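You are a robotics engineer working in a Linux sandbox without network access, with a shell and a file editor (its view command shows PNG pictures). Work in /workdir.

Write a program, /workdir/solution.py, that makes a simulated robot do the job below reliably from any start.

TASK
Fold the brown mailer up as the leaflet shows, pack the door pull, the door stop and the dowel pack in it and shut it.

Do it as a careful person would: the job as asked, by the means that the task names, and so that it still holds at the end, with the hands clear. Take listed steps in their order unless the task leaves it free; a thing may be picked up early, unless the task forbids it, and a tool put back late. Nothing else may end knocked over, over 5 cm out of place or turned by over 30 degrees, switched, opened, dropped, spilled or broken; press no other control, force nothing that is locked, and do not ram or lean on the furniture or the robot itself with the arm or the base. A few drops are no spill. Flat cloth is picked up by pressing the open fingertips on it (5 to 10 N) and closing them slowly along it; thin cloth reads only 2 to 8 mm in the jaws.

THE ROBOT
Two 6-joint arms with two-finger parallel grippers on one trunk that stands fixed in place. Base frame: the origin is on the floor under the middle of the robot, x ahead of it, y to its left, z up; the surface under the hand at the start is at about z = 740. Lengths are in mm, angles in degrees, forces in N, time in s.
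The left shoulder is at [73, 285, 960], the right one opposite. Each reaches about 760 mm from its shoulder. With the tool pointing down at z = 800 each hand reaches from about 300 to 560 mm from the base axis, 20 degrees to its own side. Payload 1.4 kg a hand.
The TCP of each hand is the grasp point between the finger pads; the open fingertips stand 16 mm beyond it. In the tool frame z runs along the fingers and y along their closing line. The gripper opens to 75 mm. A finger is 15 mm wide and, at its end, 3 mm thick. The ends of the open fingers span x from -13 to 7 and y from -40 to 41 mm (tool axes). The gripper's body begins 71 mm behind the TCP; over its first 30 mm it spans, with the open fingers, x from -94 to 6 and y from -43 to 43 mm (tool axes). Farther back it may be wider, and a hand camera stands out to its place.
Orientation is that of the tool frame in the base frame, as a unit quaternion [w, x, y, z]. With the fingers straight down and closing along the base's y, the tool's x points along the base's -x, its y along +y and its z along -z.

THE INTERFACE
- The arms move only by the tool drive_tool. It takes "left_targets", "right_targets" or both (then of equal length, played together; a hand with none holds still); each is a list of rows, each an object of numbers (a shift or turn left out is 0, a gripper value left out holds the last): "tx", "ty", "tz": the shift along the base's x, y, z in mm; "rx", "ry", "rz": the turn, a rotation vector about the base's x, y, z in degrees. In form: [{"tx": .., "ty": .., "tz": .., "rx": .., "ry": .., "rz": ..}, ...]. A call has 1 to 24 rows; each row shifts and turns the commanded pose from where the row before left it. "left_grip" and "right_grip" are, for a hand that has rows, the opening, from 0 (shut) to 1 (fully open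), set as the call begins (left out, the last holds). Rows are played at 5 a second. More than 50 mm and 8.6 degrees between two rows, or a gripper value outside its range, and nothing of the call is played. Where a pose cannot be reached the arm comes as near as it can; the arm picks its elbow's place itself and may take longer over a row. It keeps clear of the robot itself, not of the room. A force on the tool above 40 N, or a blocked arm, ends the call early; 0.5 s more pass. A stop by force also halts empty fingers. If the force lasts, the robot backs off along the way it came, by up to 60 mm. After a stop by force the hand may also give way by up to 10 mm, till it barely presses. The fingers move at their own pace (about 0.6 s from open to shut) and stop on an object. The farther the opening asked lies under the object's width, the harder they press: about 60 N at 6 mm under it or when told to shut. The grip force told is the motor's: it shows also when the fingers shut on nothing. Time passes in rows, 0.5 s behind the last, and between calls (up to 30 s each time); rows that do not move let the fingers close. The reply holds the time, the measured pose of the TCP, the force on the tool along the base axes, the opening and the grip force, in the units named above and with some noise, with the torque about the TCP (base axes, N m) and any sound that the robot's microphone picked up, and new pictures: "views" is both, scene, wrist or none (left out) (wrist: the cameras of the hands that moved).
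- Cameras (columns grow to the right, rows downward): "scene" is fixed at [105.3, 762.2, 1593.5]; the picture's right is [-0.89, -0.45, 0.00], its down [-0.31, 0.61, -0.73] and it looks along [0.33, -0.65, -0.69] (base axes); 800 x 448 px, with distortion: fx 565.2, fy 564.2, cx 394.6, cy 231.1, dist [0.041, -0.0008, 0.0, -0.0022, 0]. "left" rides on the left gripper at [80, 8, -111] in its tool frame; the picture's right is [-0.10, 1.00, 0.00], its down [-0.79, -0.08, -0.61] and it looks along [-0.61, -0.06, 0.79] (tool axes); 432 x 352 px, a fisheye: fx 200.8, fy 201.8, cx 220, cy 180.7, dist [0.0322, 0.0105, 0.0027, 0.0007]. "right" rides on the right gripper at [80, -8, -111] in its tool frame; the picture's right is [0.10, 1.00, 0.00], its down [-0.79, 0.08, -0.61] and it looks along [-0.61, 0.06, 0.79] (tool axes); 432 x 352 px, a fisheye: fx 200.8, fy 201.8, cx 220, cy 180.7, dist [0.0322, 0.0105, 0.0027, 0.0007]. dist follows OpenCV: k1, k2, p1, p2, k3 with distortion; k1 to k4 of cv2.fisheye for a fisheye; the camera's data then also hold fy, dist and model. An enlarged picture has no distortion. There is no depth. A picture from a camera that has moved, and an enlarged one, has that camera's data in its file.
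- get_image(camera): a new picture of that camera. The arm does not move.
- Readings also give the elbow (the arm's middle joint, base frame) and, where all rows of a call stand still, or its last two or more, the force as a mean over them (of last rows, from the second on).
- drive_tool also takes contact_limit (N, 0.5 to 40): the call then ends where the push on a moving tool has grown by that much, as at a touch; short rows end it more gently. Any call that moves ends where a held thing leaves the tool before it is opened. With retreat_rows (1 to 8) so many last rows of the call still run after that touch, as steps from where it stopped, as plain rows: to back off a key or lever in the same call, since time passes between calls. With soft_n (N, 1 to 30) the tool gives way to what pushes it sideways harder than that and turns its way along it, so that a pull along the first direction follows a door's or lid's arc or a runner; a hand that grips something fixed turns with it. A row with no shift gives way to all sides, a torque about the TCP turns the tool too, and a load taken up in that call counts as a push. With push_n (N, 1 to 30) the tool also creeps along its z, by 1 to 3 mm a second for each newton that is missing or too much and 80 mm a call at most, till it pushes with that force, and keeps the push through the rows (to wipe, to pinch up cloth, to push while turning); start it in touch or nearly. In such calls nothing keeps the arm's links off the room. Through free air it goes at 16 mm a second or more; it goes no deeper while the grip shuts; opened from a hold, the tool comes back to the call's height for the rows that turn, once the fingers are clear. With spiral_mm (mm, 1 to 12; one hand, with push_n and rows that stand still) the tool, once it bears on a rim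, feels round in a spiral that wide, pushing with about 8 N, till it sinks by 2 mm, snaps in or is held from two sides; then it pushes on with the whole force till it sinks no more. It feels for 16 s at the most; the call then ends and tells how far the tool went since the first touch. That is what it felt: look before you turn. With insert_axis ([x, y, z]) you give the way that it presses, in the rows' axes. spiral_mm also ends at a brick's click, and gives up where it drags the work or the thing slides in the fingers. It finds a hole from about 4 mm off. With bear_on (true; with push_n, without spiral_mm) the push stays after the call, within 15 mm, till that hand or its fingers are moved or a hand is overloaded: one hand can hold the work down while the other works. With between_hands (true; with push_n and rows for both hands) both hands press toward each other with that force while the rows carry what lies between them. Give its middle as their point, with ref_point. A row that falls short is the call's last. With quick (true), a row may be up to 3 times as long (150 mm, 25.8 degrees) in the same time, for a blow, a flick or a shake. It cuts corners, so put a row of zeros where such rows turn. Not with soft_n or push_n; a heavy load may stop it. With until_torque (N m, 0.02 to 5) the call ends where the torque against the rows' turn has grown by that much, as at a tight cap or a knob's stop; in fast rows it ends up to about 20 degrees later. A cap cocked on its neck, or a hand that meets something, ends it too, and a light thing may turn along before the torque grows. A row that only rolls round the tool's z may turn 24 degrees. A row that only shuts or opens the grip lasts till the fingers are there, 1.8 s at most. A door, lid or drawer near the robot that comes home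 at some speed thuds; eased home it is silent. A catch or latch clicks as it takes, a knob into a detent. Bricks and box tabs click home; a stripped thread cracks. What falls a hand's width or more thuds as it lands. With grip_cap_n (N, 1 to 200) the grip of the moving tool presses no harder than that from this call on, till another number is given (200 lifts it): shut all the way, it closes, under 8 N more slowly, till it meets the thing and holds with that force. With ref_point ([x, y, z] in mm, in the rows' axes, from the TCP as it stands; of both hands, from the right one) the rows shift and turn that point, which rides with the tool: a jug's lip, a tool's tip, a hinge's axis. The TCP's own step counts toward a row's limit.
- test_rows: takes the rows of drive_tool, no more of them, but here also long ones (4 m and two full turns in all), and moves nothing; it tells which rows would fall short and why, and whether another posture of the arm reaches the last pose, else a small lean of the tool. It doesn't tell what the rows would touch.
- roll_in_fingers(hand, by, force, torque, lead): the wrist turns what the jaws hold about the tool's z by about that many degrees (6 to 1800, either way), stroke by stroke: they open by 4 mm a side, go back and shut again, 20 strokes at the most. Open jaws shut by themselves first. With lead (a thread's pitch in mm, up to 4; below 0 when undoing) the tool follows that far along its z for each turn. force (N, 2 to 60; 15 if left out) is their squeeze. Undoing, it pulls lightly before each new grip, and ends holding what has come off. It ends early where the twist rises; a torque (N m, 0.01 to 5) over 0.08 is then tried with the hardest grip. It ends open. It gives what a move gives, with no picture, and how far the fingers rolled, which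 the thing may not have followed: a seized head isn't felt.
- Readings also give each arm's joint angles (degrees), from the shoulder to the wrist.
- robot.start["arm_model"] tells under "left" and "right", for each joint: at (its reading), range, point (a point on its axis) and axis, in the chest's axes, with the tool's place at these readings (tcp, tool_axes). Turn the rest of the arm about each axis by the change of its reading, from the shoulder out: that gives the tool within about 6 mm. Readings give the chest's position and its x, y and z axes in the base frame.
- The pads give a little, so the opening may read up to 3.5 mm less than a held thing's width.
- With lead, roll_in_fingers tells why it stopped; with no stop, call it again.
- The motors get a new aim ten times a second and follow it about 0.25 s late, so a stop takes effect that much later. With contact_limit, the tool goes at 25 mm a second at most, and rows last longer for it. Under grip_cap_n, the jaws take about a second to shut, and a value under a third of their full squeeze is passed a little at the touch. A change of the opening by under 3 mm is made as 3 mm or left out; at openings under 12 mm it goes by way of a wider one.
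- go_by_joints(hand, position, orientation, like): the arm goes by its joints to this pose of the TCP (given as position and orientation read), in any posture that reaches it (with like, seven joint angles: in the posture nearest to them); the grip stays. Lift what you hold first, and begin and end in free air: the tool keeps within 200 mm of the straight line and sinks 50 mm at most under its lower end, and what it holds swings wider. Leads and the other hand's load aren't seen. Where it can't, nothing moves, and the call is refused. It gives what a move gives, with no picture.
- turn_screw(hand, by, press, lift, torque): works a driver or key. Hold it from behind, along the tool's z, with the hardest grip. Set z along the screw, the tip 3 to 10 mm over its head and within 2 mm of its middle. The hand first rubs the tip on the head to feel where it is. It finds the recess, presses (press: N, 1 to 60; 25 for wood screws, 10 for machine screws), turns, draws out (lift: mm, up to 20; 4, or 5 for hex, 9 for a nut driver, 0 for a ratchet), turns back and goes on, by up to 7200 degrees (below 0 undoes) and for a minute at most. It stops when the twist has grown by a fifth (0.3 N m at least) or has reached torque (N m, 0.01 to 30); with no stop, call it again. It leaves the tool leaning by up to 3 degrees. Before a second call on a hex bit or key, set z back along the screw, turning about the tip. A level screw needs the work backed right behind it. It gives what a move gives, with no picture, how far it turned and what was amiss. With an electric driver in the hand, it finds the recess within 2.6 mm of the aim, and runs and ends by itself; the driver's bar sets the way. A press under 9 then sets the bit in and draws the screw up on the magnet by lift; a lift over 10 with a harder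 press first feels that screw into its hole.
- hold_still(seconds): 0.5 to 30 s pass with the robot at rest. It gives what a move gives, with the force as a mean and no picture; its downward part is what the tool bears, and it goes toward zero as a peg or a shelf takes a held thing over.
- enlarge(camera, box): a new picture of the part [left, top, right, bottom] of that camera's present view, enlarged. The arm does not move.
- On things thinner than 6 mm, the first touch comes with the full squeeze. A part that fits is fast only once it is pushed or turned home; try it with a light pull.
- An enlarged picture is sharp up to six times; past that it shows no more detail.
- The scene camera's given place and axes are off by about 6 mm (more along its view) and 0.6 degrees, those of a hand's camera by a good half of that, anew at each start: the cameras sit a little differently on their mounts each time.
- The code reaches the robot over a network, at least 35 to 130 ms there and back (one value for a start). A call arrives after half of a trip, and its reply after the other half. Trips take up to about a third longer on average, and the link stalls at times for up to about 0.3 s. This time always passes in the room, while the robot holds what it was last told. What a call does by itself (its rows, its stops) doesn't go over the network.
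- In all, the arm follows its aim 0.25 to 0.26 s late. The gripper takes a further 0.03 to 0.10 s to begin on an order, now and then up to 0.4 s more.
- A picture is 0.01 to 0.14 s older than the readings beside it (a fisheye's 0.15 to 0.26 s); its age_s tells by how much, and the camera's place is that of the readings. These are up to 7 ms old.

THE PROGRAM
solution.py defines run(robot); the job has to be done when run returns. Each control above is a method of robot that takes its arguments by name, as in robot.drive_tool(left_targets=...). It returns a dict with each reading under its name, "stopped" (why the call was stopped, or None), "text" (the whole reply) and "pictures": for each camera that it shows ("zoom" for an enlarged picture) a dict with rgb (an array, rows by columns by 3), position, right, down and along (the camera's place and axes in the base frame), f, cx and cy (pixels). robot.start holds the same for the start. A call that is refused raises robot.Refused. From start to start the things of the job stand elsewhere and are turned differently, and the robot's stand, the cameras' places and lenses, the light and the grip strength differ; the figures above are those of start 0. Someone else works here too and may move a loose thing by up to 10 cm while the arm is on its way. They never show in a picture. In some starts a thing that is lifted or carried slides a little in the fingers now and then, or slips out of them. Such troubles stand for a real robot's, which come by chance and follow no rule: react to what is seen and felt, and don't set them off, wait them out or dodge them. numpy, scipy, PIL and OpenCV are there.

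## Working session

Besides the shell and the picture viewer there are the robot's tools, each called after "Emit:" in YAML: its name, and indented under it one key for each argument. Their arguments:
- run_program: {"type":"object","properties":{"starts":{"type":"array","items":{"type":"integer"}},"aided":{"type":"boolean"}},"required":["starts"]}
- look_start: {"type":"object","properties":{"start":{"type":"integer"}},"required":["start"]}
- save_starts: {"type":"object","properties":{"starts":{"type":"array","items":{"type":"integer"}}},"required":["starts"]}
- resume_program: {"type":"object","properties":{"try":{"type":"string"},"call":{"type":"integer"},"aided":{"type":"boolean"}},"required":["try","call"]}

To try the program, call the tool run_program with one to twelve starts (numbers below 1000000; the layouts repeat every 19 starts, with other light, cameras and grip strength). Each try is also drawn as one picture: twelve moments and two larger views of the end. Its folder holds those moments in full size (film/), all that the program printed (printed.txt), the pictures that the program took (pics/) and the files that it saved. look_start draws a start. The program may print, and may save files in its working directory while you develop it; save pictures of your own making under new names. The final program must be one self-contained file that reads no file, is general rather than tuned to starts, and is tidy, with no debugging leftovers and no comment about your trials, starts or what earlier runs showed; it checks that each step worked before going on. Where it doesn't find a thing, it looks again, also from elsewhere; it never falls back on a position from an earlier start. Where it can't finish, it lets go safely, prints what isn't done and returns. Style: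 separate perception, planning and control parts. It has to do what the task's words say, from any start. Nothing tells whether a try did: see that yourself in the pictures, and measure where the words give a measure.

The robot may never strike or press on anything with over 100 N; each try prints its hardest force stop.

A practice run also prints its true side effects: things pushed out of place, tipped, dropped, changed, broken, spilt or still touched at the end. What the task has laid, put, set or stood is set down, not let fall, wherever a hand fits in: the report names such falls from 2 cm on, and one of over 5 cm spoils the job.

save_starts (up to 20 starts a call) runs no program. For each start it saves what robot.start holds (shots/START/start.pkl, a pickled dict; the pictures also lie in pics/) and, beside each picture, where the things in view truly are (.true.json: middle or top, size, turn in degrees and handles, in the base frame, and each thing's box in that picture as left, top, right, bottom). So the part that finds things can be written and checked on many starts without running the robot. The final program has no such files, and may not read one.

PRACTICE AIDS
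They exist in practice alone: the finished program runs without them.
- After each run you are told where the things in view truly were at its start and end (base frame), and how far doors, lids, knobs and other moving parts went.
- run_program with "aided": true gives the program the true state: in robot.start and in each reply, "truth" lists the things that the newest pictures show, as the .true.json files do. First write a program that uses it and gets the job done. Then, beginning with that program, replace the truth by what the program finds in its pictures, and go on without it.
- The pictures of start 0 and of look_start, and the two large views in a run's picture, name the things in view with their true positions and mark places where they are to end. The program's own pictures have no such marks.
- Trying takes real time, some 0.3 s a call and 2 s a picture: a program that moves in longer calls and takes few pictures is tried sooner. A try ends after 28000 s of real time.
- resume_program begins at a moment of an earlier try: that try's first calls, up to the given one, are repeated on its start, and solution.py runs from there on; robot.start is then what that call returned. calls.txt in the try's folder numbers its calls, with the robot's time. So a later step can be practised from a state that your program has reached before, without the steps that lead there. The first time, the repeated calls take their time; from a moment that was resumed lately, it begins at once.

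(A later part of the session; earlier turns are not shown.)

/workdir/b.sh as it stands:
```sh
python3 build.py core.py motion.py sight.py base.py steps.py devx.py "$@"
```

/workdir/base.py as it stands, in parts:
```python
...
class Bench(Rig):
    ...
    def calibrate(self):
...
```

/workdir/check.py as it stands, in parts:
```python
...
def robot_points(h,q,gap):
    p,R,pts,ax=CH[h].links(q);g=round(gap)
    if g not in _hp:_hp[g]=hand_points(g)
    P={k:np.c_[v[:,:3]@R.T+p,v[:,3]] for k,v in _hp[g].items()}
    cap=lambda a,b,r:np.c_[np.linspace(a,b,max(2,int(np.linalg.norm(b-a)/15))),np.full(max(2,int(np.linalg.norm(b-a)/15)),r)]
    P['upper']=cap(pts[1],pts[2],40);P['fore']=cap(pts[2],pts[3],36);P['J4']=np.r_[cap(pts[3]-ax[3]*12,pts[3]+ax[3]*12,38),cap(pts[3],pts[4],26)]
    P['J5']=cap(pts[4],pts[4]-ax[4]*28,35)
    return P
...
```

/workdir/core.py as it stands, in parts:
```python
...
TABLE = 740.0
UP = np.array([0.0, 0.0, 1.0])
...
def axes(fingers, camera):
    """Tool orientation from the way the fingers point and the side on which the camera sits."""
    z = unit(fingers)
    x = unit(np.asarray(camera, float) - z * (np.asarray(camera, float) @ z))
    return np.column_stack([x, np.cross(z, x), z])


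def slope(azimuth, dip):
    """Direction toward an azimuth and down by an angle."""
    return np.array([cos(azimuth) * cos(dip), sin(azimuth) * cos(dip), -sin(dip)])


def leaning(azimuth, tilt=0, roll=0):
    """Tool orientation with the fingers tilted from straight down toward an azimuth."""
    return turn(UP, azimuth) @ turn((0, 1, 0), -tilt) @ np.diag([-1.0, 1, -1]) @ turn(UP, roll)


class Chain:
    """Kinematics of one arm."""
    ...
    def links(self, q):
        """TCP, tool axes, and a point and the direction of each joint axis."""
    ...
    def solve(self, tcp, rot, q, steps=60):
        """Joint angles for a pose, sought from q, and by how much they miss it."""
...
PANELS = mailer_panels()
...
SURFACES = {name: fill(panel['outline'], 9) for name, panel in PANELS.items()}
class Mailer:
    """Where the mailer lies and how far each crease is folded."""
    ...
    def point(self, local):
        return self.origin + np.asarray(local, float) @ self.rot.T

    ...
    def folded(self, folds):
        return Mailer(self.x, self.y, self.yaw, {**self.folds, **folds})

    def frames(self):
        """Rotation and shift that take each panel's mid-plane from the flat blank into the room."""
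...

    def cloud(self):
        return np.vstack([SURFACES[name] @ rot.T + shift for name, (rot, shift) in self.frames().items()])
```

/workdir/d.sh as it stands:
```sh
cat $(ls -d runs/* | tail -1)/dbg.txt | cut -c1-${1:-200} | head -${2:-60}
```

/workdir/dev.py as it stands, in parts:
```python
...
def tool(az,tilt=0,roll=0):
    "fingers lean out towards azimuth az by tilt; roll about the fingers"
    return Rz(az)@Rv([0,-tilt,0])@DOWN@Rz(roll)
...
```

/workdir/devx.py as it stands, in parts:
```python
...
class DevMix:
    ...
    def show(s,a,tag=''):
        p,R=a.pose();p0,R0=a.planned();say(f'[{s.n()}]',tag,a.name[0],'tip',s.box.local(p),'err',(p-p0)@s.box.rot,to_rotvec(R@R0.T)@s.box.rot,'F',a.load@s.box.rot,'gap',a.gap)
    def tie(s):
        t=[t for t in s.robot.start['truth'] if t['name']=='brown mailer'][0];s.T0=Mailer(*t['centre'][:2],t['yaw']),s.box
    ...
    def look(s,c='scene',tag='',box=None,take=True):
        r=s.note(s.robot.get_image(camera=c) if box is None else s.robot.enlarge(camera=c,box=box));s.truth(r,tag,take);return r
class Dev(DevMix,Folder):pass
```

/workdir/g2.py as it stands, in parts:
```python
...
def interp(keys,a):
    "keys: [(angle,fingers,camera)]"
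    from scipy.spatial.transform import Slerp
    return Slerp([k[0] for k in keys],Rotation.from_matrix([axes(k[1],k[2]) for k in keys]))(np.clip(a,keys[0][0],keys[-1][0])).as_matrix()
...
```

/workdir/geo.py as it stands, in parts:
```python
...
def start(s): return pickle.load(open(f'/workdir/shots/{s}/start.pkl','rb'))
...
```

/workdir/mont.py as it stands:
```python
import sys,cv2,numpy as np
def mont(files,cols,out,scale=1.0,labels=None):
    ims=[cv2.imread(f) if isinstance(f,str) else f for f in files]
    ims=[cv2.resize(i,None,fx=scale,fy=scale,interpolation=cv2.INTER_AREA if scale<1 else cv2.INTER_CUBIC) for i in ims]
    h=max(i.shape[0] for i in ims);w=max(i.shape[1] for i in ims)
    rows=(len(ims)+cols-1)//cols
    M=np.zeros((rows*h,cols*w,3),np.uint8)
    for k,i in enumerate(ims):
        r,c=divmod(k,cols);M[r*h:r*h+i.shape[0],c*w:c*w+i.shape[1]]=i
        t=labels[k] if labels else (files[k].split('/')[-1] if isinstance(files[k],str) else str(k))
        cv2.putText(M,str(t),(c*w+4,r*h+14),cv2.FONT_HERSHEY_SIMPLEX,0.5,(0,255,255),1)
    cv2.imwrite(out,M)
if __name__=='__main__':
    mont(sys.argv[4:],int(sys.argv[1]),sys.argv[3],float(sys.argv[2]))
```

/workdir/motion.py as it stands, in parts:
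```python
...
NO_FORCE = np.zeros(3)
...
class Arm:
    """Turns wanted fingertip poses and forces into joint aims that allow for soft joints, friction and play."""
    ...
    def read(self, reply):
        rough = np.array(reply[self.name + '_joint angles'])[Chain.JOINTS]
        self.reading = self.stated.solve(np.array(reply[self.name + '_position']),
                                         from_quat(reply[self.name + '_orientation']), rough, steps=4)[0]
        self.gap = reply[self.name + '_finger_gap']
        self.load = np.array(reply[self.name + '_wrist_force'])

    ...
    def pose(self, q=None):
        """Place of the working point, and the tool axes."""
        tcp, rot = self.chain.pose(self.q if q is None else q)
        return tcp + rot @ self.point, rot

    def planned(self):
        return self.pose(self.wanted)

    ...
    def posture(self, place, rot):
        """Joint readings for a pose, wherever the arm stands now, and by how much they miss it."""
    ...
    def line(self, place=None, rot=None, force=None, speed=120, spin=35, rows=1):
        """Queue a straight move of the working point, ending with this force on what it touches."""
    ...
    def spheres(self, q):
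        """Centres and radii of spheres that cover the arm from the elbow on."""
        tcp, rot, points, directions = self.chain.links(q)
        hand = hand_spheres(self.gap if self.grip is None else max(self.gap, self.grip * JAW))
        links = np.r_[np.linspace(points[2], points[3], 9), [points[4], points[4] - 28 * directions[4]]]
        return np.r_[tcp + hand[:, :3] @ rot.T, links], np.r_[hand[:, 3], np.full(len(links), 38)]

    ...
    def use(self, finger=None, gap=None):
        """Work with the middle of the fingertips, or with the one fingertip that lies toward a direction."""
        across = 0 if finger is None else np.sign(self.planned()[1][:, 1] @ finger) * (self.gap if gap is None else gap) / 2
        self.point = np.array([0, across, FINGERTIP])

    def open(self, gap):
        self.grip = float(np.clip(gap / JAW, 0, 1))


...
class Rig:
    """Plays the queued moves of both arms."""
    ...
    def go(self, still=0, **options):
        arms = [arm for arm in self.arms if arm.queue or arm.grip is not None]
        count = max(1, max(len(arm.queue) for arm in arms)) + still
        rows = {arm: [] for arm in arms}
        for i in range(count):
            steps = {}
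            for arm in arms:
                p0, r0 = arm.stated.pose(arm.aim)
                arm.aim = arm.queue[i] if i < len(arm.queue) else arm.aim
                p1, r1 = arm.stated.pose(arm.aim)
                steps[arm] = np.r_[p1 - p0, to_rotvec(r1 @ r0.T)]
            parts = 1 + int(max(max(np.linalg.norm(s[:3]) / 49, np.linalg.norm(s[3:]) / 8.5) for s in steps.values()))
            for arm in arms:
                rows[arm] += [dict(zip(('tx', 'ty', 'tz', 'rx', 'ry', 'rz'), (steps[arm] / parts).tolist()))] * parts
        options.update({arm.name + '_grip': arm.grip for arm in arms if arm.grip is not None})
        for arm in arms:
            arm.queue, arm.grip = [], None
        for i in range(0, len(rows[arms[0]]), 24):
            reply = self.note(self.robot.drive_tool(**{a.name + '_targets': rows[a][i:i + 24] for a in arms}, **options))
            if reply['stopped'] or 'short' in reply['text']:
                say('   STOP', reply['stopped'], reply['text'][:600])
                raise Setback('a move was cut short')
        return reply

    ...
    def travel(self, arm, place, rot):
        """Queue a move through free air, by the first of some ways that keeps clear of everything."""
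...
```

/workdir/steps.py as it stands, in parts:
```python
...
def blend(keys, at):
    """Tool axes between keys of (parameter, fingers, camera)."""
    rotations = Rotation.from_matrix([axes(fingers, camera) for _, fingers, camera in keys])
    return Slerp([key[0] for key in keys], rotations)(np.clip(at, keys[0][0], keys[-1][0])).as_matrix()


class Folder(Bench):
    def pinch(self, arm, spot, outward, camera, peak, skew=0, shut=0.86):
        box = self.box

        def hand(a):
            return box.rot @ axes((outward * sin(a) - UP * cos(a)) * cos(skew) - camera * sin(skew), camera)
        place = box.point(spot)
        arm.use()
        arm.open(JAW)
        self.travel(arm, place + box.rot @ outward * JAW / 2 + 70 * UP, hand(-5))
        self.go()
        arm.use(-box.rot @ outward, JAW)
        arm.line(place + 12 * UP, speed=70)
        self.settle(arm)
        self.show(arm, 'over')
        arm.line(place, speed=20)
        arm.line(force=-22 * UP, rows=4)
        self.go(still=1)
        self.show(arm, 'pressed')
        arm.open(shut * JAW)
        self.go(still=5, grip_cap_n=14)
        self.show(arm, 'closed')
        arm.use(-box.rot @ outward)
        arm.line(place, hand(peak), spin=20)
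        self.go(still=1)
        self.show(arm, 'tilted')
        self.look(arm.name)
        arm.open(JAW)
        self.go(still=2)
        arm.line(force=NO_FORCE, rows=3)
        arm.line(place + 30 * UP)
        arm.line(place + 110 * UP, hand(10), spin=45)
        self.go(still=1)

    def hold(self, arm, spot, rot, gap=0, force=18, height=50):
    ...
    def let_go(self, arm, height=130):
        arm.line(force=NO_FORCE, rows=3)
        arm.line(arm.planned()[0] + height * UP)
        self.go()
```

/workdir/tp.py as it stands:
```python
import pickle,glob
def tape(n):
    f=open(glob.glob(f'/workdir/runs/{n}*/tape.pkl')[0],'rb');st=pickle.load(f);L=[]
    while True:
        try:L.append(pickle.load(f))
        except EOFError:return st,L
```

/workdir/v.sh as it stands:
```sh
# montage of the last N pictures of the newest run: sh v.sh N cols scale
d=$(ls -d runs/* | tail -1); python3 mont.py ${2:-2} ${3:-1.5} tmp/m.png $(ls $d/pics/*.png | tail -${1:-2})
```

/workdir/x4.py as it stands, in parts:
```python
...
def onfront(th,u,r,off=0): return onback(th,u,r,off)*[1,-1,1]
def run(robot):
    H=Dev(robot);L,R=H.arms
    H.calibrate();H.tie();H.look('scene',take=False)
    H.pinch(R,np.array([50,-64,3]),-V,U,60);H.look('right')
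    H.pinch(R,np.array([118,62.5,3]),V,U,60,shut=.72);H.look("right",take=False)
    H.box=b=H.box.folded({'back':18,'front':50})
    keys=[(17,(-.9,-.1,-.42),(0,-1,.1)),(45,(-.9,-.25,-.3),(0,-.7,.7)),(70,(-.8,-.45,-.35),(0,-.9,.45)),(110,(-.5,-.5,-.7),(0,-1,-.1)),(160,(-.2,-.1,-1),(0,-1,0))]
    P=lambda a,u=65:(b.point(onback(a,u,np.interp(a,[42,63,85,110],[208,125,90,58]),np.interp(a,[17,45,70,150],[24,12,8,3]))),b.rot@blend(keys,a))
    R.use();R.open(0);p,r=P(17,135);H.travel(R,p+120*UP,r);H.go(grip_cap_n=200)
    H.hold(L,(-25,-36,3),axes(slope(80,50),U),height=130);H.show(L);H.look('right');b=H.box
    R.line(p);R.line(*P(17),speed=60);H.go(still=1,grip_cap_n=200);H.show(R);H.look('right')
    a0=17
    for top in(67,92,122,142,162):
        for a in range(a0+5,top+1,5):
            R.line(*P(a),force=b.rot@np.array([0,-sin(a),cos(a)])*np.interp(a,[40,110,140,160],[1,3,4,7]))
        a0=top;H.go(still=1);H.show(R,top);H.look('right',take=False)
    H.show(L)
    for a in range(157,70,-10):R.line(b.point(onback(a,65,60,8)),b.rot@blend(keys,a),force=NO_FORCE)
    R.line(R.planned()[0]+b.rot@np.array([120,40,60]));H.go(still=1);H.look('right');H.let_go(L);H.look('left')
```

View /workdir/tmp/m.png

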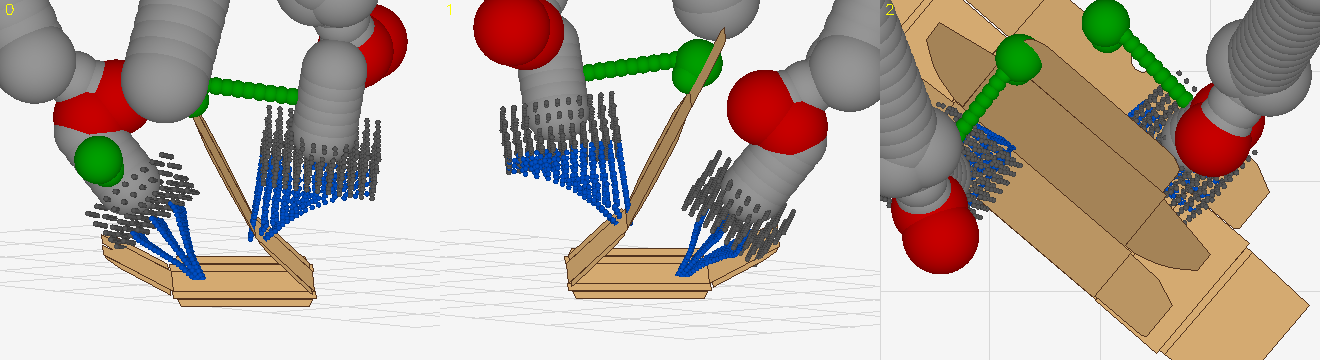

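```bash
cd /workdir
python3 - <<'EOF'
s=open('core.py').read()
s=s.replace('''    def cloud(self):''','''    def on(self, name, u, v, off=0.0):
        """Place of a point of the flat blank that rides with a panel, off its outer face, and the panel's axes."""
        rot, shift = self.frames()[name]
        return rot @ [u, v, -off] + shift, rot

    def cloud(self):''')
open('core.py','w').write(s)
s=open('check.py').read()
s=s.replace("P['J5']=cap(pts[4],pts[4]-ax[4]*28,35)","P['J5']=cap(pts[4],pts[4]-ax[4]*38,42)")
open('check.py','w').write(s)
s=open('motion.py').read()
s=s.replace("points[4] - 28 * directions[4]","points[4] - 42 * directions[4]")
open('motion.py','w').write(s)
s=open('steps.py').read()
s+='''
    def sweep(self, arm, name, keys, start, end, pressing=True):
        """Queue a push that turns a panel. Keys are (angle, u, v, offset, force, fingers, camera)."""
        for angle in np.linspace(start, end, 1 + int(abs(end - start) / (5 if pressing else 8)))[1:]:
            place, rot, force = self.pushing(name, keys, angle)
            arm.line(place, rot, force * (1 if pressing else 0.3))

    def pushing(self, name, keys, angle):
        u, v, off, force = (np.interp(angle, [key[0] for key in keys], [key[i] for key in keys]) for i in range(1, 5))
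        place, panel = self.box.folded({name: angle}).on(name, u, v, off)
        return place, self.box.rot @ blend([(key[0], *key[5:]) for key in keys], angle), force * panel[:, 2]
'''
open('steps.py','w').write(s)
EOF
cat > x5.py <<'EOF'
BACK=[(60,70,64+56,10,1,(-.8,-.45,-.35),(0,-.9,.45)),(110,35,64+52,7,2.5,(-.45,-.45,-.75),(0,-1,-.1)),(165,20,64+52,2,4.5,(-.2,-.1,-1),(0,-1,0))]
FRONT=[(24,-65,-122,12,0,slope(68,44),U),(70,-65,-120,6,2,slope(64,48),U),(165,-65,-117,2,4.5,slope(50,60),(1,-1,0))]
def run(robot):
    H=part1(robot);L,R=H.arms
    H.hold(L,(-222,-15,3),axes(slope(60,72),-V),gap=60,force=25);H.show(L)
    p,r,f=H.pushing('back',BACK,52);R.line(p+60*H.box.rot@slope(45,-30),r);R.line(p,speed=60)
    for a,b in((52,92),(92,132),(132,165)):H.sweep(R,'back',BACK,a,b);H.go(still=1);H.show(R,b);H.look('right',take=False)
    H.sweep(R,'back',BACK,165,70,False);R.line(R.planned()[0]+H.box.rot@[90,40,60],force=NO_FORCE);H.go();H.look('right');H.let_go(L)
    L.open(0);p,r,f=H.pushing('front',FRONT,24);H.travel(L,p+H.box.rot@[-15,-40,0],r);H.go()
    H.hold(R,(80,38,3),axes(slope(152,66),U));H.show(R);H.look('right')
    L.line(p,speed=50)
    for a,b in((24,64),(64,124),(124,168)):H.sweep(L,'front',FRONT,a,b);H.go(still=1);H.show(L,b);H.look('left',take=False)
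    H.sweep(L,'front',FRONT,168,72,False);L.line(L.planned()[0]+H.box.rot@[-20,-30,70],force=NO_FORCE);H.go();H.look('left');H.let_go(R);H.look('right')
EOF
sed -i 's/^def run(robot):/def part1(robot):/' x4.py; echo "    return H" >> x4.py; sh b.sh x4.py x5.py 036_start13:87
```

```text
(no output)
```

Emit:
resume_program:
  try: "036_start13"
  call: 87
  aided: true

```text
start 13: the program ran to its end; ended at 254 s after 26 calls; force stops 0; side effects: none; picture: runs/037_start13/film.png
truly, at the start (base frame, mm): brown mailer middle [391.0, -43.0, 741.0], turned -131.0 degrees; door pull middle [493.0, 400.0, 748.0], turned -93.0 degrees; brown mailer inside top [394.0, -46.0, 743.0], turned -131.0 degrees; door stop middle [296.0, -409.0, 748.0], turned -58.0 degrees; dowel pack middle [652.0, -384.0, 748.0], turned -60.0 degrees; brown mailer front wall middle [315.0, 23.0, 741.0], turned to 0.0 degrees (shut 90.0, open 0.0); brown mailer right front ear middle [228.0, -78.0, 741.0], turned to -0.0 degrees (shut 90.0, open 0.0); brown mailer right wall top middle [268.0, -182.0, 741.0], turned to 0.0 degrees (shut 90.0, open 0.0); brown mailer right outer wall middle [295.0, -152.0, 741.0], turned to 0.0 degrees (shut 90.0, open 0.0); brown mailer right inner wall middle [242.0, -211.0, 741.0], turned to 0.0 degrees (shut 90.0, open 0.0); brown mailer left front ear middle [405.0, 123.0, 741.0], turned to -0.0 degrees (shut 90.0, open 0.0); brown mailer right back ear middle [377.0, -209.0, 741.0], turned to 0.0 degrees (shut 90.0, open 0.0); brown mailer left outer wall middle [486.0, 66.0, 741.0], turned to 0.0 degrees (shut 90.0, open 0.0); brown mailer back wall middle [466.0, -109.0, 741.0], turned to -0.0 degrees (shut 90.0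, open 0.0); brown mailer right lid wing middle [458.0, -268.0, 741.0], turned to 0.0 degrees (shut 90.0, open 0.0); brown mailer left wall top middle [513.0, 96.0, 741.0], turned to 0.0 degrees (shut 90.0, open 0.0)
truly, at the end (base frame, mm): brown mailer middle [438.0, -55.0, 741.0], turned -157.0 degrees; door pull middle [493.0, 400.0, 748.0], turned -93.0 degrees; brown mailer inside top [439.0, -59.0, 743.0], turned -157.0 degrees; door stop middle [296.0, -409.0, 748.0], turned -58.0 degrees; dowel pack middle [652.0, -384.0, 748.0], turned -60.0 degrees; brown mailer right lid wing middle [372.0, -212.0, 866.0], turned to -21.2 degrees (shut 90.0, open 0.0); brown mailer lid middle [481.0, -155.0, 869.0], turned to -4.2 degrees (shut 90.0, open 0.0); brown mailer right back ear middle [344.0, -177.0, 775.0], turned to -1.1 degrees (shut 90.0, open 0.0); brown mailer front wall middle [401.0, 31.0, 763.0], turned to 36.1 degrees (shut 90.0, open 0.0); brown mailer back wall middle [467.0, -124.0, 776.0], turned to 72.3 degrees (shut 90.0, open 0.0); brown mailer tuck flap middle [495.0, -188.0, 957.0], turned to 0.1 degrees (shut 90.0, open 0.0); brown mailer right outer wall middle [305.0, -112.0, 741.0], turned to -0.0 degrees (shut 90.0, open 0.0); brown mailer right wall top middle [268.0, -127.0, 742.0], turned to 0.5 degrees (shut 90.0, open 0.0); brown mailer right front ear middle [279.0, -22.0, 762.0], turned to -0.0 degrees (shut 90.0, open 0.0); brown mailer right inner wall middle [232.0, -143.0, 742.0], turned to -0.0 degrees (shut 90.0, open 0.0); brown mailer left front ear middle [525.0, 83.0, 763.0], turned to 0.7 degrees (shut 90.0, open 0.0)
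truly, parts that move: brown mailer front wall turns from 90 (shut) to 0 (open) degrees: 0 at the start, 0 to 67.5 on the way, 36.1 at the end; brown mailer right front ear turns from 90 (shut) to 0 (open) degrees: -0 at the start, -0 to -0 on the way, -0 at the end; brown mailer right wall top turns from 90 (shut) to 0 (open) degrees: 0 at the start, 0 to 0.6 on the way, 0.5 at the end; brown mailer right outer wall turns from 90 (shut) to 0 (open) degrees: 0 at the start, -0.1 to 1.3 on the way, -0 at the end; brown mailer right inner wall turns from 90 (shut) to 0 (open) degrees: 0 at the start, 0 to 0 on the way, -0 at the end; brown mailer left front ear turns from 90 (shut) to 0 (open) degrees: -0 at the start, -0 to 0.7 on the way, 0.7 at the end; brown mailer right back ear turns from 90 (shut) to 0 (open) degrees: 0 at the start, -10.6 to 0 on the way, -1.1 at the end; brown mailer left outer wall turns from 90 (shut) to 0 (open) degrees: 0 at the start, -0.1 to 2.2 on the way, 0 at the end
```

```bash
cd /workdir && sh d.sh 260; sh v.sh 10 5 0.65
```

```text
--- live after call 87
[87]  TRUTH 389 -46 z741 yaw -130.5 tilt 0 back=68 front=28 lid=-5 Rbe=-1
[89]  l tip [-222.5  -17.9    1.9] err [-0.5 -2.9 -1.1] [-0.6  0.6 -0.3] F [ 1.2 -0.5 27.7] gap 59.8
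[90] 92 r tip [50.6 66.7 60.7] err [ 3.  -3.5  5.5] [-1.2  0.9  0.6] F [2.8 1.8 0.3] gap 0.0
[91]  TRUTH 389 -46 z746 yaw -130.5 tilt 2 back=90 Lbe=-1 Louter=2 lid=-6 Rbe=-1 Rwing=-5
[92] 132 r tip [40.7 23.2 38.5] err [11.7 -9.7 -5. ] [-1.7 -2.4  0.9] F [-0.1  3.2  0.7] gap 0.0
[93]  TRUTH 385 -43 z742 yaw -131.5 tilt 0 back=135 front=28 Lbe=-1 lid=-5 Rbe=-1 Rwing=-28
[94] 165 r tip [40.  18.6 31.3] err [20.   4.3 14.4] [-1.6 -3.1 -0.1] F [ 8.9  5.5 18.8] gap 0.0
[95]  TRUTH 385 -42 z741 yaw -131.5 tilt 0 back=142 Lbe=-11 lid=-5 Rbe=-11 Rwing=-28
[97]  TRUTH 385 -42 z742 yaw -131.5 tilt 0 Lbe=-1 lid=-4 Rbe=-1 Rwing=-21
   TRAVEL left lack 0.0 ends 110.3 -10.2
   TRAVEL right lack 2.7 ends -1.0 39.8
[102]  r tip [86.3 32.4  0.7] err [ 6.2 -5.6 -2.4] [-0.9 -1.2  0.5] F [ 0.9 -2.8 24.5] gap 0.0
[103]  TRUTH 387 -28 z741 yaw -129.5 tilt 0 back=76 front=28 lid=-4 Rbe=-1 Rwing=-21
[104] 64 l tip [-69.2 -93.4  46.6] err [-4.2  1.3 -2.5] [0.1 0.6 0.6] F [-1.1 -2.2 -4.2] gap 0.0
[105]  TRUTH 394 -30 z743 yaw -132.5 tilt 1 back=75 front=52 lid=-4 Rbe=-1 Router=1 Rwing=-21
[106] 124 l tip [-84.1 -30.2  43.5] err [-19.1   6.5  -5.1] [0.8 3.1 2.5] F [-2.4 -5.3  1.8] gap 0.0
[107]  TRUTH 424 -43 z742 yaw -148.5 tilt 0 back=73 front=66 lid=-4 Rbe=-1 Rwing=-21
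[108] 168 l tip [-77.6 -21.3   2.3] err [-12.6  -8.7 -12.2] [-2.3  2.2  1.5] F [-0.4 -4.9  3.6] gap 0.0
[109]  TRUTH 438 -56 z741 yaw -157.5 tilt 0 back=72 front=68 lid=-4 Rbe=-1 Rwing=-21
[111]  TRUTH 438 -56 z741 yaw -157.5 tilt 0 back=72 front=36 Lbe=-1 lid=-4 Rbe=-1 Rwing=-21
[113]  TRUTH 437 -57 z741 yaw -157.5 tilt 0 back=72 front=36 lid=-4 Rbe=-1 Rwing=-21
```

View /workdir/tmp/m.png

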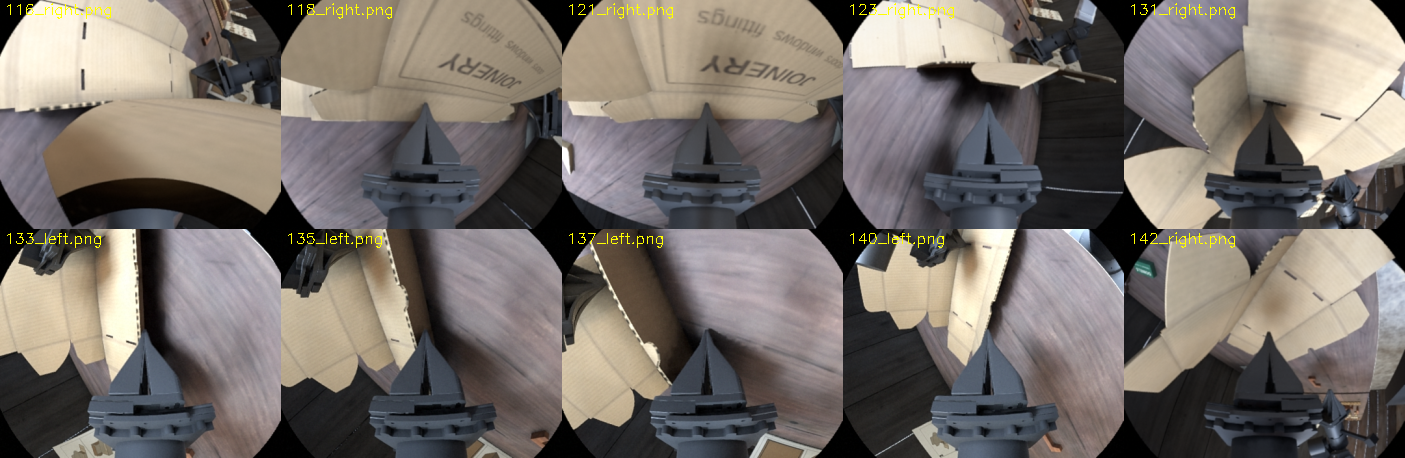

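```bash
cd /workdir
cat > opt.py <<'EOF'
"dev: fast clearance + search helpers"
from motion import *
import pickle,functools
np.set_printoptions(precision=1,suppress=True,linewidth=200)
ST=pickle.load(open('/workdir/shots/17/start.pkl','rb'));ARM={h:Arm(h,ST) for h in('left','right')}
U,V=np.array([1.,0,0]),np.array([0,1.,0])
def tree(box,skip=()):
    return cKDTree(np.vstack([SURFACES[n]@r.T+s for n,(r,s) in box.frames().items() if n not in skip]))
def margin(a,q): return np.minimum(q-a.chain.range[:,0],a.chain.range[:,1]-q).min()
def room(a,q,T,gap=0,other=None,hmin=15):
    a.gap=gap;P,r=a.spheres(q);p,R=a.chain.pose(q);k=(16-(P-p)@R[:,2]>hmin)|(np.linalg.norm(P-p,axis=1)>100);P,r=P[k],r[k]
    d=[(t.query(P)[0]-r-1.5).min() for t in T]+[(P[:,2]-TABLE-r).min()+3,(np.hypot(np.maximum(P[:,0]-162,0),np.maximum(P[:,2]-852,0))-r).min()]
    if other is not None:d.append((np.linalg.norm(P[:,None]-other[0],axis=-1)-other[1]-r[:,None]).min()-25)
    return min(d)
def hand(az,el,roll):
    "roll 0: camera low/behind, +90: camera to the right of the pointing direction"
    return leaning(az,90-el,roll)
def search(f,lo,hi,n=250,m=350,seed=0):
    g=np.random.default_rng(seed);lo,hi=np.array(lo,float),np.array(hi,float);X=[g.uniform(lo,hi) for _ in range(n)];S=sorted([(f(x),tuple(x)) for x in X])[::-1][:3];out=[]
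    for s,x in S:
        x=np.array(x)
        for i in range(m//3):
            y=np.clip(x+g.normal(size=len(x))*(hi-lo)*.12*.98**i,lo,hi);t=f(y)
            if t>s:s,x=t,y
        out.append((round(s,1),x))
    return sorted(out,key=lambda o:-o[0])
EOF
cat > g7.py <<'EOF'
from opt import *
L=ARM['left'];R=ARM['right']
b=Mailer(400,-20,-125)
for name,T,a,lo,hi in(('back hold, front low',[tree(b.folded({'front':22,'back':t})) for t in(70,100,115,128,140)],L,(-70,-42,0,30,-180),(30,-25,130,70,180)),
   ('back hold, front up',[tree(b.folded({'front':73,'back':t})) for t in(70,100,115,128,140)],L,(-70,-42,0,30,-180),(30,-25,130,80,180)),
   ('front hold',[tree(b.folded({'back':72,'lid':-3,'front':t})) for t in(90,105,120,130,140)],R,(0,15,110,35,-180),(60,42,220,80,180))):
    def f(x):
        q,e=a.posture(b.point((x[0],x[1],3)),b.rot@hand(*x[2:]))
        return -50-e if e>1 else min(room(a,q,T,hmin=30),margin(a,q))
    for s,x in search(f,lo,hi):print(name,s,x,a.posture(b.point((x[0],x[1],3)),b.rot@hand(*x[2:]))[0],hand(*x[2:])[:,0])
EOF
time python3 g7.py
```

```text
back hold, front low 2.1 [ 25.  -34.  112.8  42.6  98.2] [ 65.4  45.3 120.1 -18.5 126.1 -56.1] [-0.9 -0.3  0.1]
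back hold, front low -5.9 [ -4.3 -41.9  76.7  30.5  47.6] [ 47.7  43.8 146.6 -69.9  89.4 -47.9] [-0.8 -0.2 -0.6]
back hold, front low -6.5 [  3.7 -41.9  73.9  31.3  55.3] [ 48.6  44.2 146.5 -69.4  87.9 -56.6] [-0.9 -0.1 -0.5]
back hold, front up -4.9 [ -9.4 -40.5  62.6  33.1 104.7] [  39.9   50.8  148.2  -73.8   71.3 -117.4] [-0.8  0.6  0.2]
back hold, front up -5.2 [ -9.3 -42.   73.4  30.   99.3] [  46.9   54.2  148.6  -82.7   86.  -101.6] [-0.9  0.4  0.1]
back hold, front up -5.8 [ 15.  -37.8  68.8  30.  101.5] [  48.9   54.4  147.   -81.1   83.6 -105.2] [-0.9  0.4  0.2]
front hold 18.9 [ 16.7  29.3 173.2  76.3  -1.7] [ 35.3  45.4  92.9  28.4  87.  -14.3] [ 1.  -0.1 -0.2]
front hold 18.7 [ 11.6  36.1 152.3  80.  -26.9] [ 36.9  49.6  84.9  35.6  91.7 -17.4] [ 1.  -0.  -0.2]
front hold 18.7 [ 52.   36.5 149.3  80.  -28.5] [ 35.2  42.7  98.1  29.4  91.9 -17.7] [ 1.  -0.  -0.2]
real	0m9.859s
user	0m9.918s
sys	0m0.060s
```

```bash
cd /workdir && cat >> opt.py <<'EOF'
def blend(keys,at):
    return Slerp([k[0] for k in keys],Rotation.from_matrix([hand(*k[1:]) for k in keys]))(np.clip(at,keys[0][0],keys[-1][0])).as_matrix()
def held(h,box,spot,o,gap=0):
    a=ARM[h];a.gap=gap;q,e=a.posture(box.point(spot),box.rot@hand(*o))
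    if e>1:print('holder miss',e)
    return a.spheres(q)
def score(a,frames,keys,gap=0,cap=25,verbose=False):
    "frames: lists (per layout) of (at,place,box rot,[trees],other)"
    S=[]
    for F in frames:
        q=None
        for at,p,r,T,o in F:
            R=r@blend(keys,at);q,e=a.posture(p,R) if q is None else a.chain.solve(p-R@a.point,R,q,steps=12)
            c=room(a,q,T,gap,o,hmin=28);S.append(min(c,margin(a,q)*1.5-e,cap))
            if verbose:print('  ',round(at),q,'room',round(c),'miss',round(e,1))
    S=np.array(S);K=np.array(keys)[:,1:]
    return S.min()+.3*S.mean()-.01*np.abs(np.diff(K,axis=0)).sum()
def tune(a,frames,keys,gap=0,n=250,step=14,seed=0,cap=25):
    g=np.random.default_rng(seed);K=np.array(keys,float);s=score(a,frames,K,gap,cap)
    for i in range(n):
        N=K.copy();d=g.normal(size=(len(K),3))*step*.992**i*[1,.6,1.3]
        N[:,1:]+=d*(g.random((len(K),1))<.5) if i%3 else d[0]
        t=score(a,frames,N,gap,cap)
        if t>s:s,K=t,N
    return round(s,1),np.round(K).astype(int).tolist()
EOF
cat > g8.py <<'EOF'
from opt import *
import sys
R=ARM['right'];B=[Mailer(390,-45,-130,{'front':72,'back':72,'lid':-3})]
def frames(name,sv,extra={}):
    out=[]
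    for b in B:
        o=held('left',b,(-45,-15,3),(40,62,0));F=[]
        for a in range(-15,150,16):
            w=72+np.interp(a,[0,50,90,140],[0,10,4,-8]);bb=b.folded({**extra,name:max(a,0),name.split()[1]:w})
            p=b.folded({**extra,name:a,name.split()[1]:w}).on(name,149,sv*(64+36),6)[0];F.append((a,p,b.rot,[tree(bb,[name])],o))
        out.append(F)
    return out
if sys.argv[1]=='f':
    F=frames('right front ear',-1);s,K=tune(R,F,[(0,170,52,0),(145,180,55,0)]);print(s,K);score(R,F,K,verbose=True)
else:
    F=frames('right back ear',1,{'right front ear':72})
    for k in([(0,180,35,0),(70,160,40,0),(145,140,55,0)],[(0,180,45,80),(70,160,45,40),(145,140,55,0)],[(0,180,45,-80),(70,160,45,-40),(145,140,55,0)]):
        s,K=tune(R,F,k);print(s,K)
    score(R,F,K,verbose=True)
EOF
time (python3 g8.py f & python3 g8.py b; wait)
```

```text
30.7 [[0, 242, 65, 3], [145, 204, 65, -27]]
   -15 [ 42.7  11.4 141.8  17.4  66.7 -64.4] room 24 miss 0.0
   1 [ 40.   10.5 141.6  19.6  66.4 -67.2] room 25 miss 0.0
   17 [ 37.5   9.3 141.7  20.2  67.  -68.7] room 27 miss 0.0
   33 [ 35.3   9.1 141.2  20.2  67.6 -70. ] room 28 miss 0.0
   49 [ 33.6   9.8 140.1  19.7  68.2 -70.7] room 28 miss 0.0
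   65 [ 33.4  10.3 138.9  18.9  69.1 -69.8] room 30 miss 0.0
   81 [ 34.   10.9 137.6  17.8  70.1 -68.1] room 29 miss 0.0
   97 [ 35.4  11.6 136.3  16.4  71.5 -65.6] room 26 miss 0.0
   113 [ 37.6  12.3 135.3  14.6  73.2 -62.5] room 28 miss 0.0
   129 [ 40.3  13.2 134.6  12.3  75.2 -59. ] room 27 miss 0.0
   145 [ 43.1  14.3 134.4   9.5  77.5 -55.5] room 24 miss 0.0
7.7 [[0, 200, 40, -48], [70, 179, 71, -52], [145, 154, 56, 4]]
-8.9 [[0, 176, 45, 80], [70, 175, 44, -4], [145, 163, 65, -1]]
20.0 [[0, 132, 66, -109], [70, 151, 65, -16], [145, 123, 57, 4]]
   -15 [ 29.4  15.4 146.6  -3.6 100.8 -83.6] room 15 miss 0.0
   1 [ 31.6  13.4 147.7  -2.3 101.5 -80.5] room 16 miss 0.0
   17 [ 32.4  11.7 145.4   1.9  99.8 -62.5] room 21 miss 0.0
   33 [ 32.5  10.8 143.4   4.3  98.  -45.1] room 23 miss 0.0
   49 [ 32.2  10.6 142.    4.9  96.2 -28.3] room 22 miss 0.0
   65 [ 30.7  10.4 140.8   4.6  94.4 -12.6] room 29 miss 0.0
   81 [ 31.4  10.8 139.9   3.5  96.4  -0.2] room 27 miss 0.0
   97 [ 32.7  12.  138.3   3.1 100.2  10.3] room 24 miss 0.0
   113 [ 33.3  13.6 136.1   3.2 103.9  20.2] room 27 miss 0.0
   129 [ 33.3  15.8 133.6   3.6 107.3  29.8] room 27 miss 0.0
   145 [ 33.1  18.3 131.2   4.1 110.5  39.2] room 22 miss 0.0
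real	0m14.478s
user	0m19.007s
sys	0m0.108s
```

```bash
cd /workdir && python3 - <<'EOF'
s=open('steps.py').read()
a=s.index("def blend");b=s.index("class Folder")
s=s[:a]+'''def hand(azimuth, dip, roll=0):
    return leaning(azimuth, 90 - dip, roll)


def blend(keys, at):
    """Tool axes between keys of (parameter, tool axes)."""
    rotations = Rotation.from_matrix([key[1] for key in keys])
    return Slerp([key[0] for key in keys], rotations)(np.clip(at, keys[0][0], keys[-1][0])).as_matrix()


'''+s[b:]
s=s.replace("def hand(a):\n            return box","def tool(a):\n            return box").replace("hand(-5)","tool(-5)").replace("hand(peak)","tool(peak)").replace("hand(10)","tool(10)")
a=s.index("    def sweep")
s=s[:a]+'''    def sweep(self, arm, name, path, hands, start, end, pressing=True):
        """Queue a push that turns a panel."""
        for angle in np.linspace(start, end, 1 + int(abs(end - start) / (5 if pressing else 8)))[1:]:
            place, rot, force = self.pushing(name, path, hands, angle)
            arm.line(place, rot, force * (1 if pressing else 0.3))

    def pushing(self, name, path, hands, angle):
        """Path rows are (angle, u, v, offset, force, give of the parent panel)."""
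        path = np.array(path, float)
        u, v, off, force, give = (np.interp(angle, path[:, 0], column) for column in path.T[1:])
        parent = PANELS[name]['parent']
        place, panel = self.box.folded({name: angle, parent: self.box.folds.get(parent, 0) + give}).on(name, u, v, off)
        return place, self.box.rot @ blend(hands, angle), force * panel[:, 2]
'''
open('steps.py','w').write(s)
EOF
cat > x4.py <<'EOF'
BACK=[(17,65,272,24,.5,0),(42,65,272,13,1,0),(63,65,189,9,1.2,0),(85,65,150,8,2,0),(110,60,118,7,2.5,0),(142,55,116,4,4,0)]
BACKH=[(a,axes(f,c)) for a,f,c in[(17,(-.9,-.1,-.42),(0,-1,.1)),(45,(-.9,-.25,-.3),(0,-.7,.7)),(70,(-.8,-.45,-.35),(0,-.9,.45)),(110,(-.5,-.5,-.7),(0,-1,-.1)),(160,(-.2,-.1,-1),(0,-1,0))]]
FRONT=[(22,-45,-122,12,0,0),(70,-45,-120,6,2,0),(142,-45,-117,3,4,0)]
FRONTH=[(24,axes(slope(68,44),U)),(70,axes(slope(64,48),U)),(145,axes(slope(55,56),(1,-.6,0)))]
EAR=lambda s:[(-25,149,s*100,6,0,0),(0,149,s*100,6,0,0),(50,149,s*100,6,.8,8),(90,147,s*100,6,1.2,3),(148,147,s*100,3,2,-10)]
FEH=[(0,hand(235,62,3)),(145,hand(204,65,-27))]
BEH=[(0,hand(132,66,-109)),(70,hand(151,65,-16)),(145,hand(123,57,4))]
def part1(robot):
    H=Dev(robot);L,R=H.arms
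    H.calibrate();H.tie();H.look('scene',take=False)
    H.pinch(R,np.array([50,-64,3]),-V,U,60);H.look('right')
    H.pinch(R,np.array([118,62.5,3]),V,U,60,shut=.72);H.look("right",take=False)
    H.box=b=H.box.folded({'back':18,'front':50})
    R.use();R.open(0);p,r,f=H.pushing('back',BACK,BACKH,17);H.travel(R,p+120*UP+b.rot@U*70,r);H.go(grip_cap_n=200)
    H.hold(L,(20,-34,3),hand(110,44,96),height=130);H.show(L);H.look('right');b=H.box
    p,r,f=H.pushing('back',BACK,BACKH,17);R.line(p+b.rot@U*70);R.line(p,speed=60)
    for a,c in((17,92),(92,127),(127,142)):H.sweep(R,'back',BACK,BACKH,a,c);H.go(still=1);H.show(R,c);H.look('right',take=False)
    H.sweep(R,'back',[BACK[-2],BACK[-1]],BACKH,142,58,False);R.line(R.planned()[0]+b.rot@[120,40,60],force=NO_FORCE);H.go();H.look('right');H.let_go(L,60)
    p,r,f=H.pushing('front',FRONT,FRONTH,22);H.travel(L,p+H.box.rot@[-15,-35,0],r);H.go()
    H.hold(R,(25,32,3),hand(170,74,0));H.show(R);H.look('right')
    p,r,f=H.pushing('front',FRONT,FRONTH,22);L.line(p,speed=50)
    for a,b in((22,92),(92,127),(127,143)):H.sweep(L,'front',FRONT,FRONTH,a,b);H.go(still=1);H.show(L,b);H.look('left',take=False)
    H.sweep(L,'front',FRONT,FRONTH,143,58,False);L.line(L.planned()[0]+H.box.rot@[-20,-30,70],force=NO_FORCE);H.go();H.look('left');H.let_go(R,80);H.look('right')
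    H.travel(R,H.box.point((220,-60,120)),H.box.rot@hand(200,60,0));H.go()
    H.hold(L,(-45,-15,3),hand(40,62,0));H.look('right')
    for name,s,K in(('right front ear',-1,FEH),('right back ear',1,BEH)):
        p,r,f=H.pushing(name,EAR(s),K,-25);H.travel(R,p,r);H.go()
        for a,b in((-25,50),(50,100),(100,148)):H.sweep(R,name,EAR(s),K,a,b);H.go(still=1);H.show(R,b);H.look('right',take=False)
        H.sweep(R,name,EAR(s),K,148,55,False);R.line(R.planned()[0]+H.box.rot@[50,0,70],force=NO_FORCE);H.go();H.look('right')
    return H
def run(robot):part1(robot)
EOF
sh b.sh x4.py 036_start13:67
```

```text
(no output)
```

Emit:
resume_program:
  try: "036_start13"
  call: 67
  aided: true

```text
start 13: the program crashed; ended at 178 s after 3 calls; force stops 0; side effects: fittings is still touched; picture: runs/038_start13/film.png
truly, at the start (base frame, mm): brown mailer middle [391.0, -43.0, 741.0], turned -131.0 degrees; door pull middle [493.0, 400.0, 748.0], turned -93.0 degrees; brown mailer inside top [394.0, -46.0, 743.0], turned -131.0 degrees; door stop middle [296.0, -409.0, 748.0], turned -58.0 degrees; dowel pack middle [652.0, -384.0, 748.0], turned -60.0 degrees; brown mailer front wall middle [315.0, 23.0, 741.0], turned to 0.0 degrees (shut 90.0, open 0.0); brown mailer right front ear middle [228.0, -78.0, 741.0], turned to -0.0 degrees (shut 90.0, open 0.0); brown mailer right wall top middle [268.0, -182.0, 741.0], turned to 0.0 degrees (shut 90.0, open 0.0); brown mailer right outer wall middle [295.0, -152.0, 741.0], turned to 0.0 degrees (shut 90.0, open 0.0); brown mailer right inner wall middle [242.0, -211.0, 741.0], turned to 0.0 degrees (shut 90.0, open 0.0); brown mailer left front ear middle [405.0, 123.0, 741.0],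 turned to -0.0 degrees (shut 90.0, open 0.0); brown mailer right back ear middle [377.0, -209.0, 741.0], turned to 0.0 degrees (shut 90.0, open 0.0); brown mailer left outer wall middle [486.0, 66.0, 741.0], turned to 0.0 degrees (shut 90.0, open 0.0); brown mailer back wall middle [466.0, -109.0, 741.0], turned to -0.0 degrees (shut 90.0, open 0.0); brown mailer right lid wing middle [458.0, -268.0, 741.0], turned to 0.0 degrees (shut 90.0, open 0.0); brown mailer left wall top middle [513.0, 96.0, 741.0], turned to 0.0 degrees (shut 90.0, open 0.0)
truly, at the end (base frame, mm): brown mailer middle [388.0, -42.0, 741.0], turned -130.0 degrees; door pull middle [493.0, 400.0, 748.0], turned -93.0 degrees; brown mailer inside top [391.0, -45.0, 743.0], turned -130.0 degrees; door stop middle [296.0, -409.0, 748.0], turned -58.0 degrees; dowel pack middle [652.0, -384.0, 748.0], turned -60.0 degrees; brown mailer front wall middle [314.0, 19.0, 758.0], turned to 27.8 degrees (shut 90.0, open 0.0); brown mailer right front ear middle [229.0, -84.0, 758.0], turned to -0.0 degrees (shut 90.0, open 0.0); brown mailer right outer wall middle [295.0, -154.0, 742.0], turned to 0.0 degrees (shut 90.0, open 0.0); brown mailer back wall middle [464.0, -106.0, 752.0], turned to 17.2 degrees (shut 90.0, open 0.0); brown mailer right lid wing middle [457.0, -263.0, 780.0], turned to 0.0 degrees (shut 90.0, open 0.0); brown mailer right wall top middle [269.0, -184.0, 742.0], turned to 0.6 degrees (shut 90.0, open 0.0); brown mailer left front ear middle [401.0, 121.0, 758.0], turned to -0.0 degrees (shut 90.0, open 0.0); brown mailer left outer wall middle [481.0, 69.0, 742.0], turned to 0.0 degrees (shut 90.0, open 0.0); brown mailer right back ear middle [377.0, -208.0, 752.0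], turned to -0.0 degrees (shut 90.0, open 0.0); brown mailer tuck flap middle [607.0, -226.0, 806.0], turned to 0.0 degrees (shut 90.0, open 0.0); brown mailer right inner wall middle [244.0, -214.0, 742.0], turned to 0.0 degrees (shut 90.0, open 0.0)
truly, parts that move: brown mailer front wall turns from 90 (shut) to 0 (open) degrees: 0 at the start, 0 to 61.6 on the way, 27.8 at the end; brown mailer right front ear turns from 90 (shut) to 0 (open) degrees: -0 at the start, -0 to -0 on the way, -0 at the end; brown mailer right wall top turns from 90 (shut) to 0 (open) degrees: 0 at the start, 0 to 0.6 on the way, 0.6 at the end; brown mailer right outer wall turns from 90 (shut) to 0 (open) degrees: 0 at the start, 0 to 0 on the way, 0 at the end; brown mailer right inner wall turns from 90 (shut) to 0 (open) degrees: 0 at the start, 0 to 0 on the way, 0 at the end; brown mailer left front ear turns from 90 (shut) to 0 (open) degrees: -0 at the start, -0 to -0 on the way, -0 at the end; brown mailer right back ear turns from 90 (shut) to 0 (open) degrees: 0 at the start, -6 to 0 on the way, -0 at the end; brown mailer left outer wall turns from 90 (shut) to 0 (open) degrees: 0 at the start, 0 to 0 on the way, 0 at the end
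Traceback (most recent call last):
  File "solution.py", line 933, in run
    def run(robot): _run(Tape(robot))
                    ~~~~^^^^^^^^^^^^^
  File "solution.py", line 908, in run
    def run(robot):part1(robot)
                   ~~~~~^^^^^^^
  File "solution.py", line 892, in part1
    H.hold(L,(20,-34,3),hand(110,44,96),height=130);H.show(L);H.look('right');b=H.box
    ~~~~~~^^^^^^^^^^^^^^^^^^^^^^^^^^^^^^^^^^^^^^^^^
  File "solution.py", line 829, in hold
    self.go()
    ~~~~~~~^^
  File "solution.py", line 405, in go
    raise Setback('a move was cut short')
<run_path>.Setback: a move was cut short
```

```bash
cd /workdir && sh d.sh 200; sh v.sh 10 5 0.65
```

```text
--- live after call 67
[67]  TRUTH 389 -45 z760 yaw -130.5 tilt 16 back=17 front=28 lid=-1
   STOP None t: 178.4
left_position: [339.2, -39.1, 757.8]
left_orientation: [0.305, 0.799, 0.454, 0.251]
left_wrist_force: [-2.2, 3.3, 11.4]
left_wrist_torque: [-0.13, 0.01, -0.03]
left_finger_gap: 0.0
left_gripper_force: 41.1
left_joint angles: [66.5, 44.1, 0.0, 121.9, -22.4, 121.2, -64.7]
left_elbow: [141.0, 113.0, 1150.0]
left hand out of reach, approached as far as the arm can: row 24 (row 24: the arm would meet the robot's body; short by 25.0 mm and 5.0 degrees)
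right_position: [500.2, -337.2, 903.8]
right_orientation: [0.145, 0.282, 0.8, 0.51]
right_wrist_force: [-0.7, 1.3, 1.0]
right_wrist_torque: 
```

```bash
cd /workdir && cat > g9.py <<'EOF'
from opt import *
from tp import tape
st,T=tape('038');L=Arm('left',st)
r=T[-1][2];q=np.array(r['left_joint angles'])[Chain.JOINTS];print(len(T[-1][1]['left_targets']),L.chain.links(q)[2]); print(r['text'][-700:])
qr=np.array(r['right_joint angles'])[Chain.JOINTS];print(ARM['right'].chain.links(qr)[2])
b=Mailer(388,-43,-130);TT=[tree(b.folded({'front':22,'back':t})) for t in(70,100,115,128,136)]
for az,el,ro in((110,44,96),(100,44,96),(100,48,96),(105,50,96),(90,42,90),(115,52,96)):
    q,e=L.posture(b.point((20,-34,3)),b.rot@hand(az,el,ro));print(az,el,L.chain.links(q)[2][3:5].ravel(),[round(room(L,q,[t],hmin=30)) for t in TT])
EOF
python3 g9.py
```

```text
24 [[  60.   300.   919.1]
 [  68.   281.7  960. ]
 [ 141.2  113.2 1149.6]
 [ 188.     5.4  926.4]
 [ 218.3  -64.   890.3]
 [ 229.6  -43.9  842.5]]
.5, 44.1, 0.0, 121.9, -22.4, 121.2, -64.7]
left_elbow: [141.0, 113.0, 1150.0]
left hand out of reach, approached as far as the arm can: row 24 (row 24: the arm would meet the robot's body; short by 25.0 mm and 5.0 degrees)
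right_position: [500.2, -337.2, 903.8]
right_orientation: [0.145, 0.282, 0.8, 0.51]
right_wrist_force: [-0.7, 1.3, 1.0]
right_wrist_torque: [-0.04, 0.05, -0.01]
right_finger_gap: 0.0
right_gripper_force: 39.9
right_joint angles: [-25.5, 38.9, 0.0, 93.7, 28.2, 27.6, 25.0]
right_elbow: [228.0, -379.9, 1165.9]
left joints allow a turn about the tool's z of: [0.0, -190.0]
chest position: [-0.1, -0.2, 959.8]
chest axes: [[1.0, 0.0, 0.0002], [0.0, 1.0, 0.0], [-0.0002, 0.0, 1.0]]
[[  60.  -300.   919.1]
 [  78.1 -308.6  960. ]
 [ 227.7 -379.9 1165.5]
 [ 427.1 -475.  1043.8]
 [ 482.7 -501.6  987. ]
 [ 467.4 -459.5  958.5]]
110 44 [190.2   7.8 926.4 220.9 -60.9 889.5] [4, 4, 4, 4, -6]
100 44 [189.6  36.1 922.5 224.1 -34.1 892.2] [1, 1, 1, 1, -12]
100 48 [198.3  28.  934.5 232.9 -39.8 899.3] [7, 7, 7, 7, -24]
105 50 [203.1  11.2 941.6 235.9 -54.7 901.5] [13, 13, 13, 1, -25]
90 42 [191.1  63.5 916.4 230.3  -7.  893.5] [0, 0, 0, 0, -4]
115 52 [211.5 -18.6 949.9 241.  -80.6 901.8] [16, 16, 16, -2, -9]
```

```bash
cd /workdir && sed -i 's/H.hold(L,(20,-34,3),hand(110,44,96),height=130)/H.hold(L,(-8,-32,3),hand(108,45,100),height=130,force=14)/' x4.py && sed -i "s/reply\['text'\]\[:600\]/[l for l in reply['text'].split(chr(10)) if 'short' in l or 'stop' in l]/" motion.py && sh b.sh x4.py 036_start13:67
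```

```text
(no output)
```

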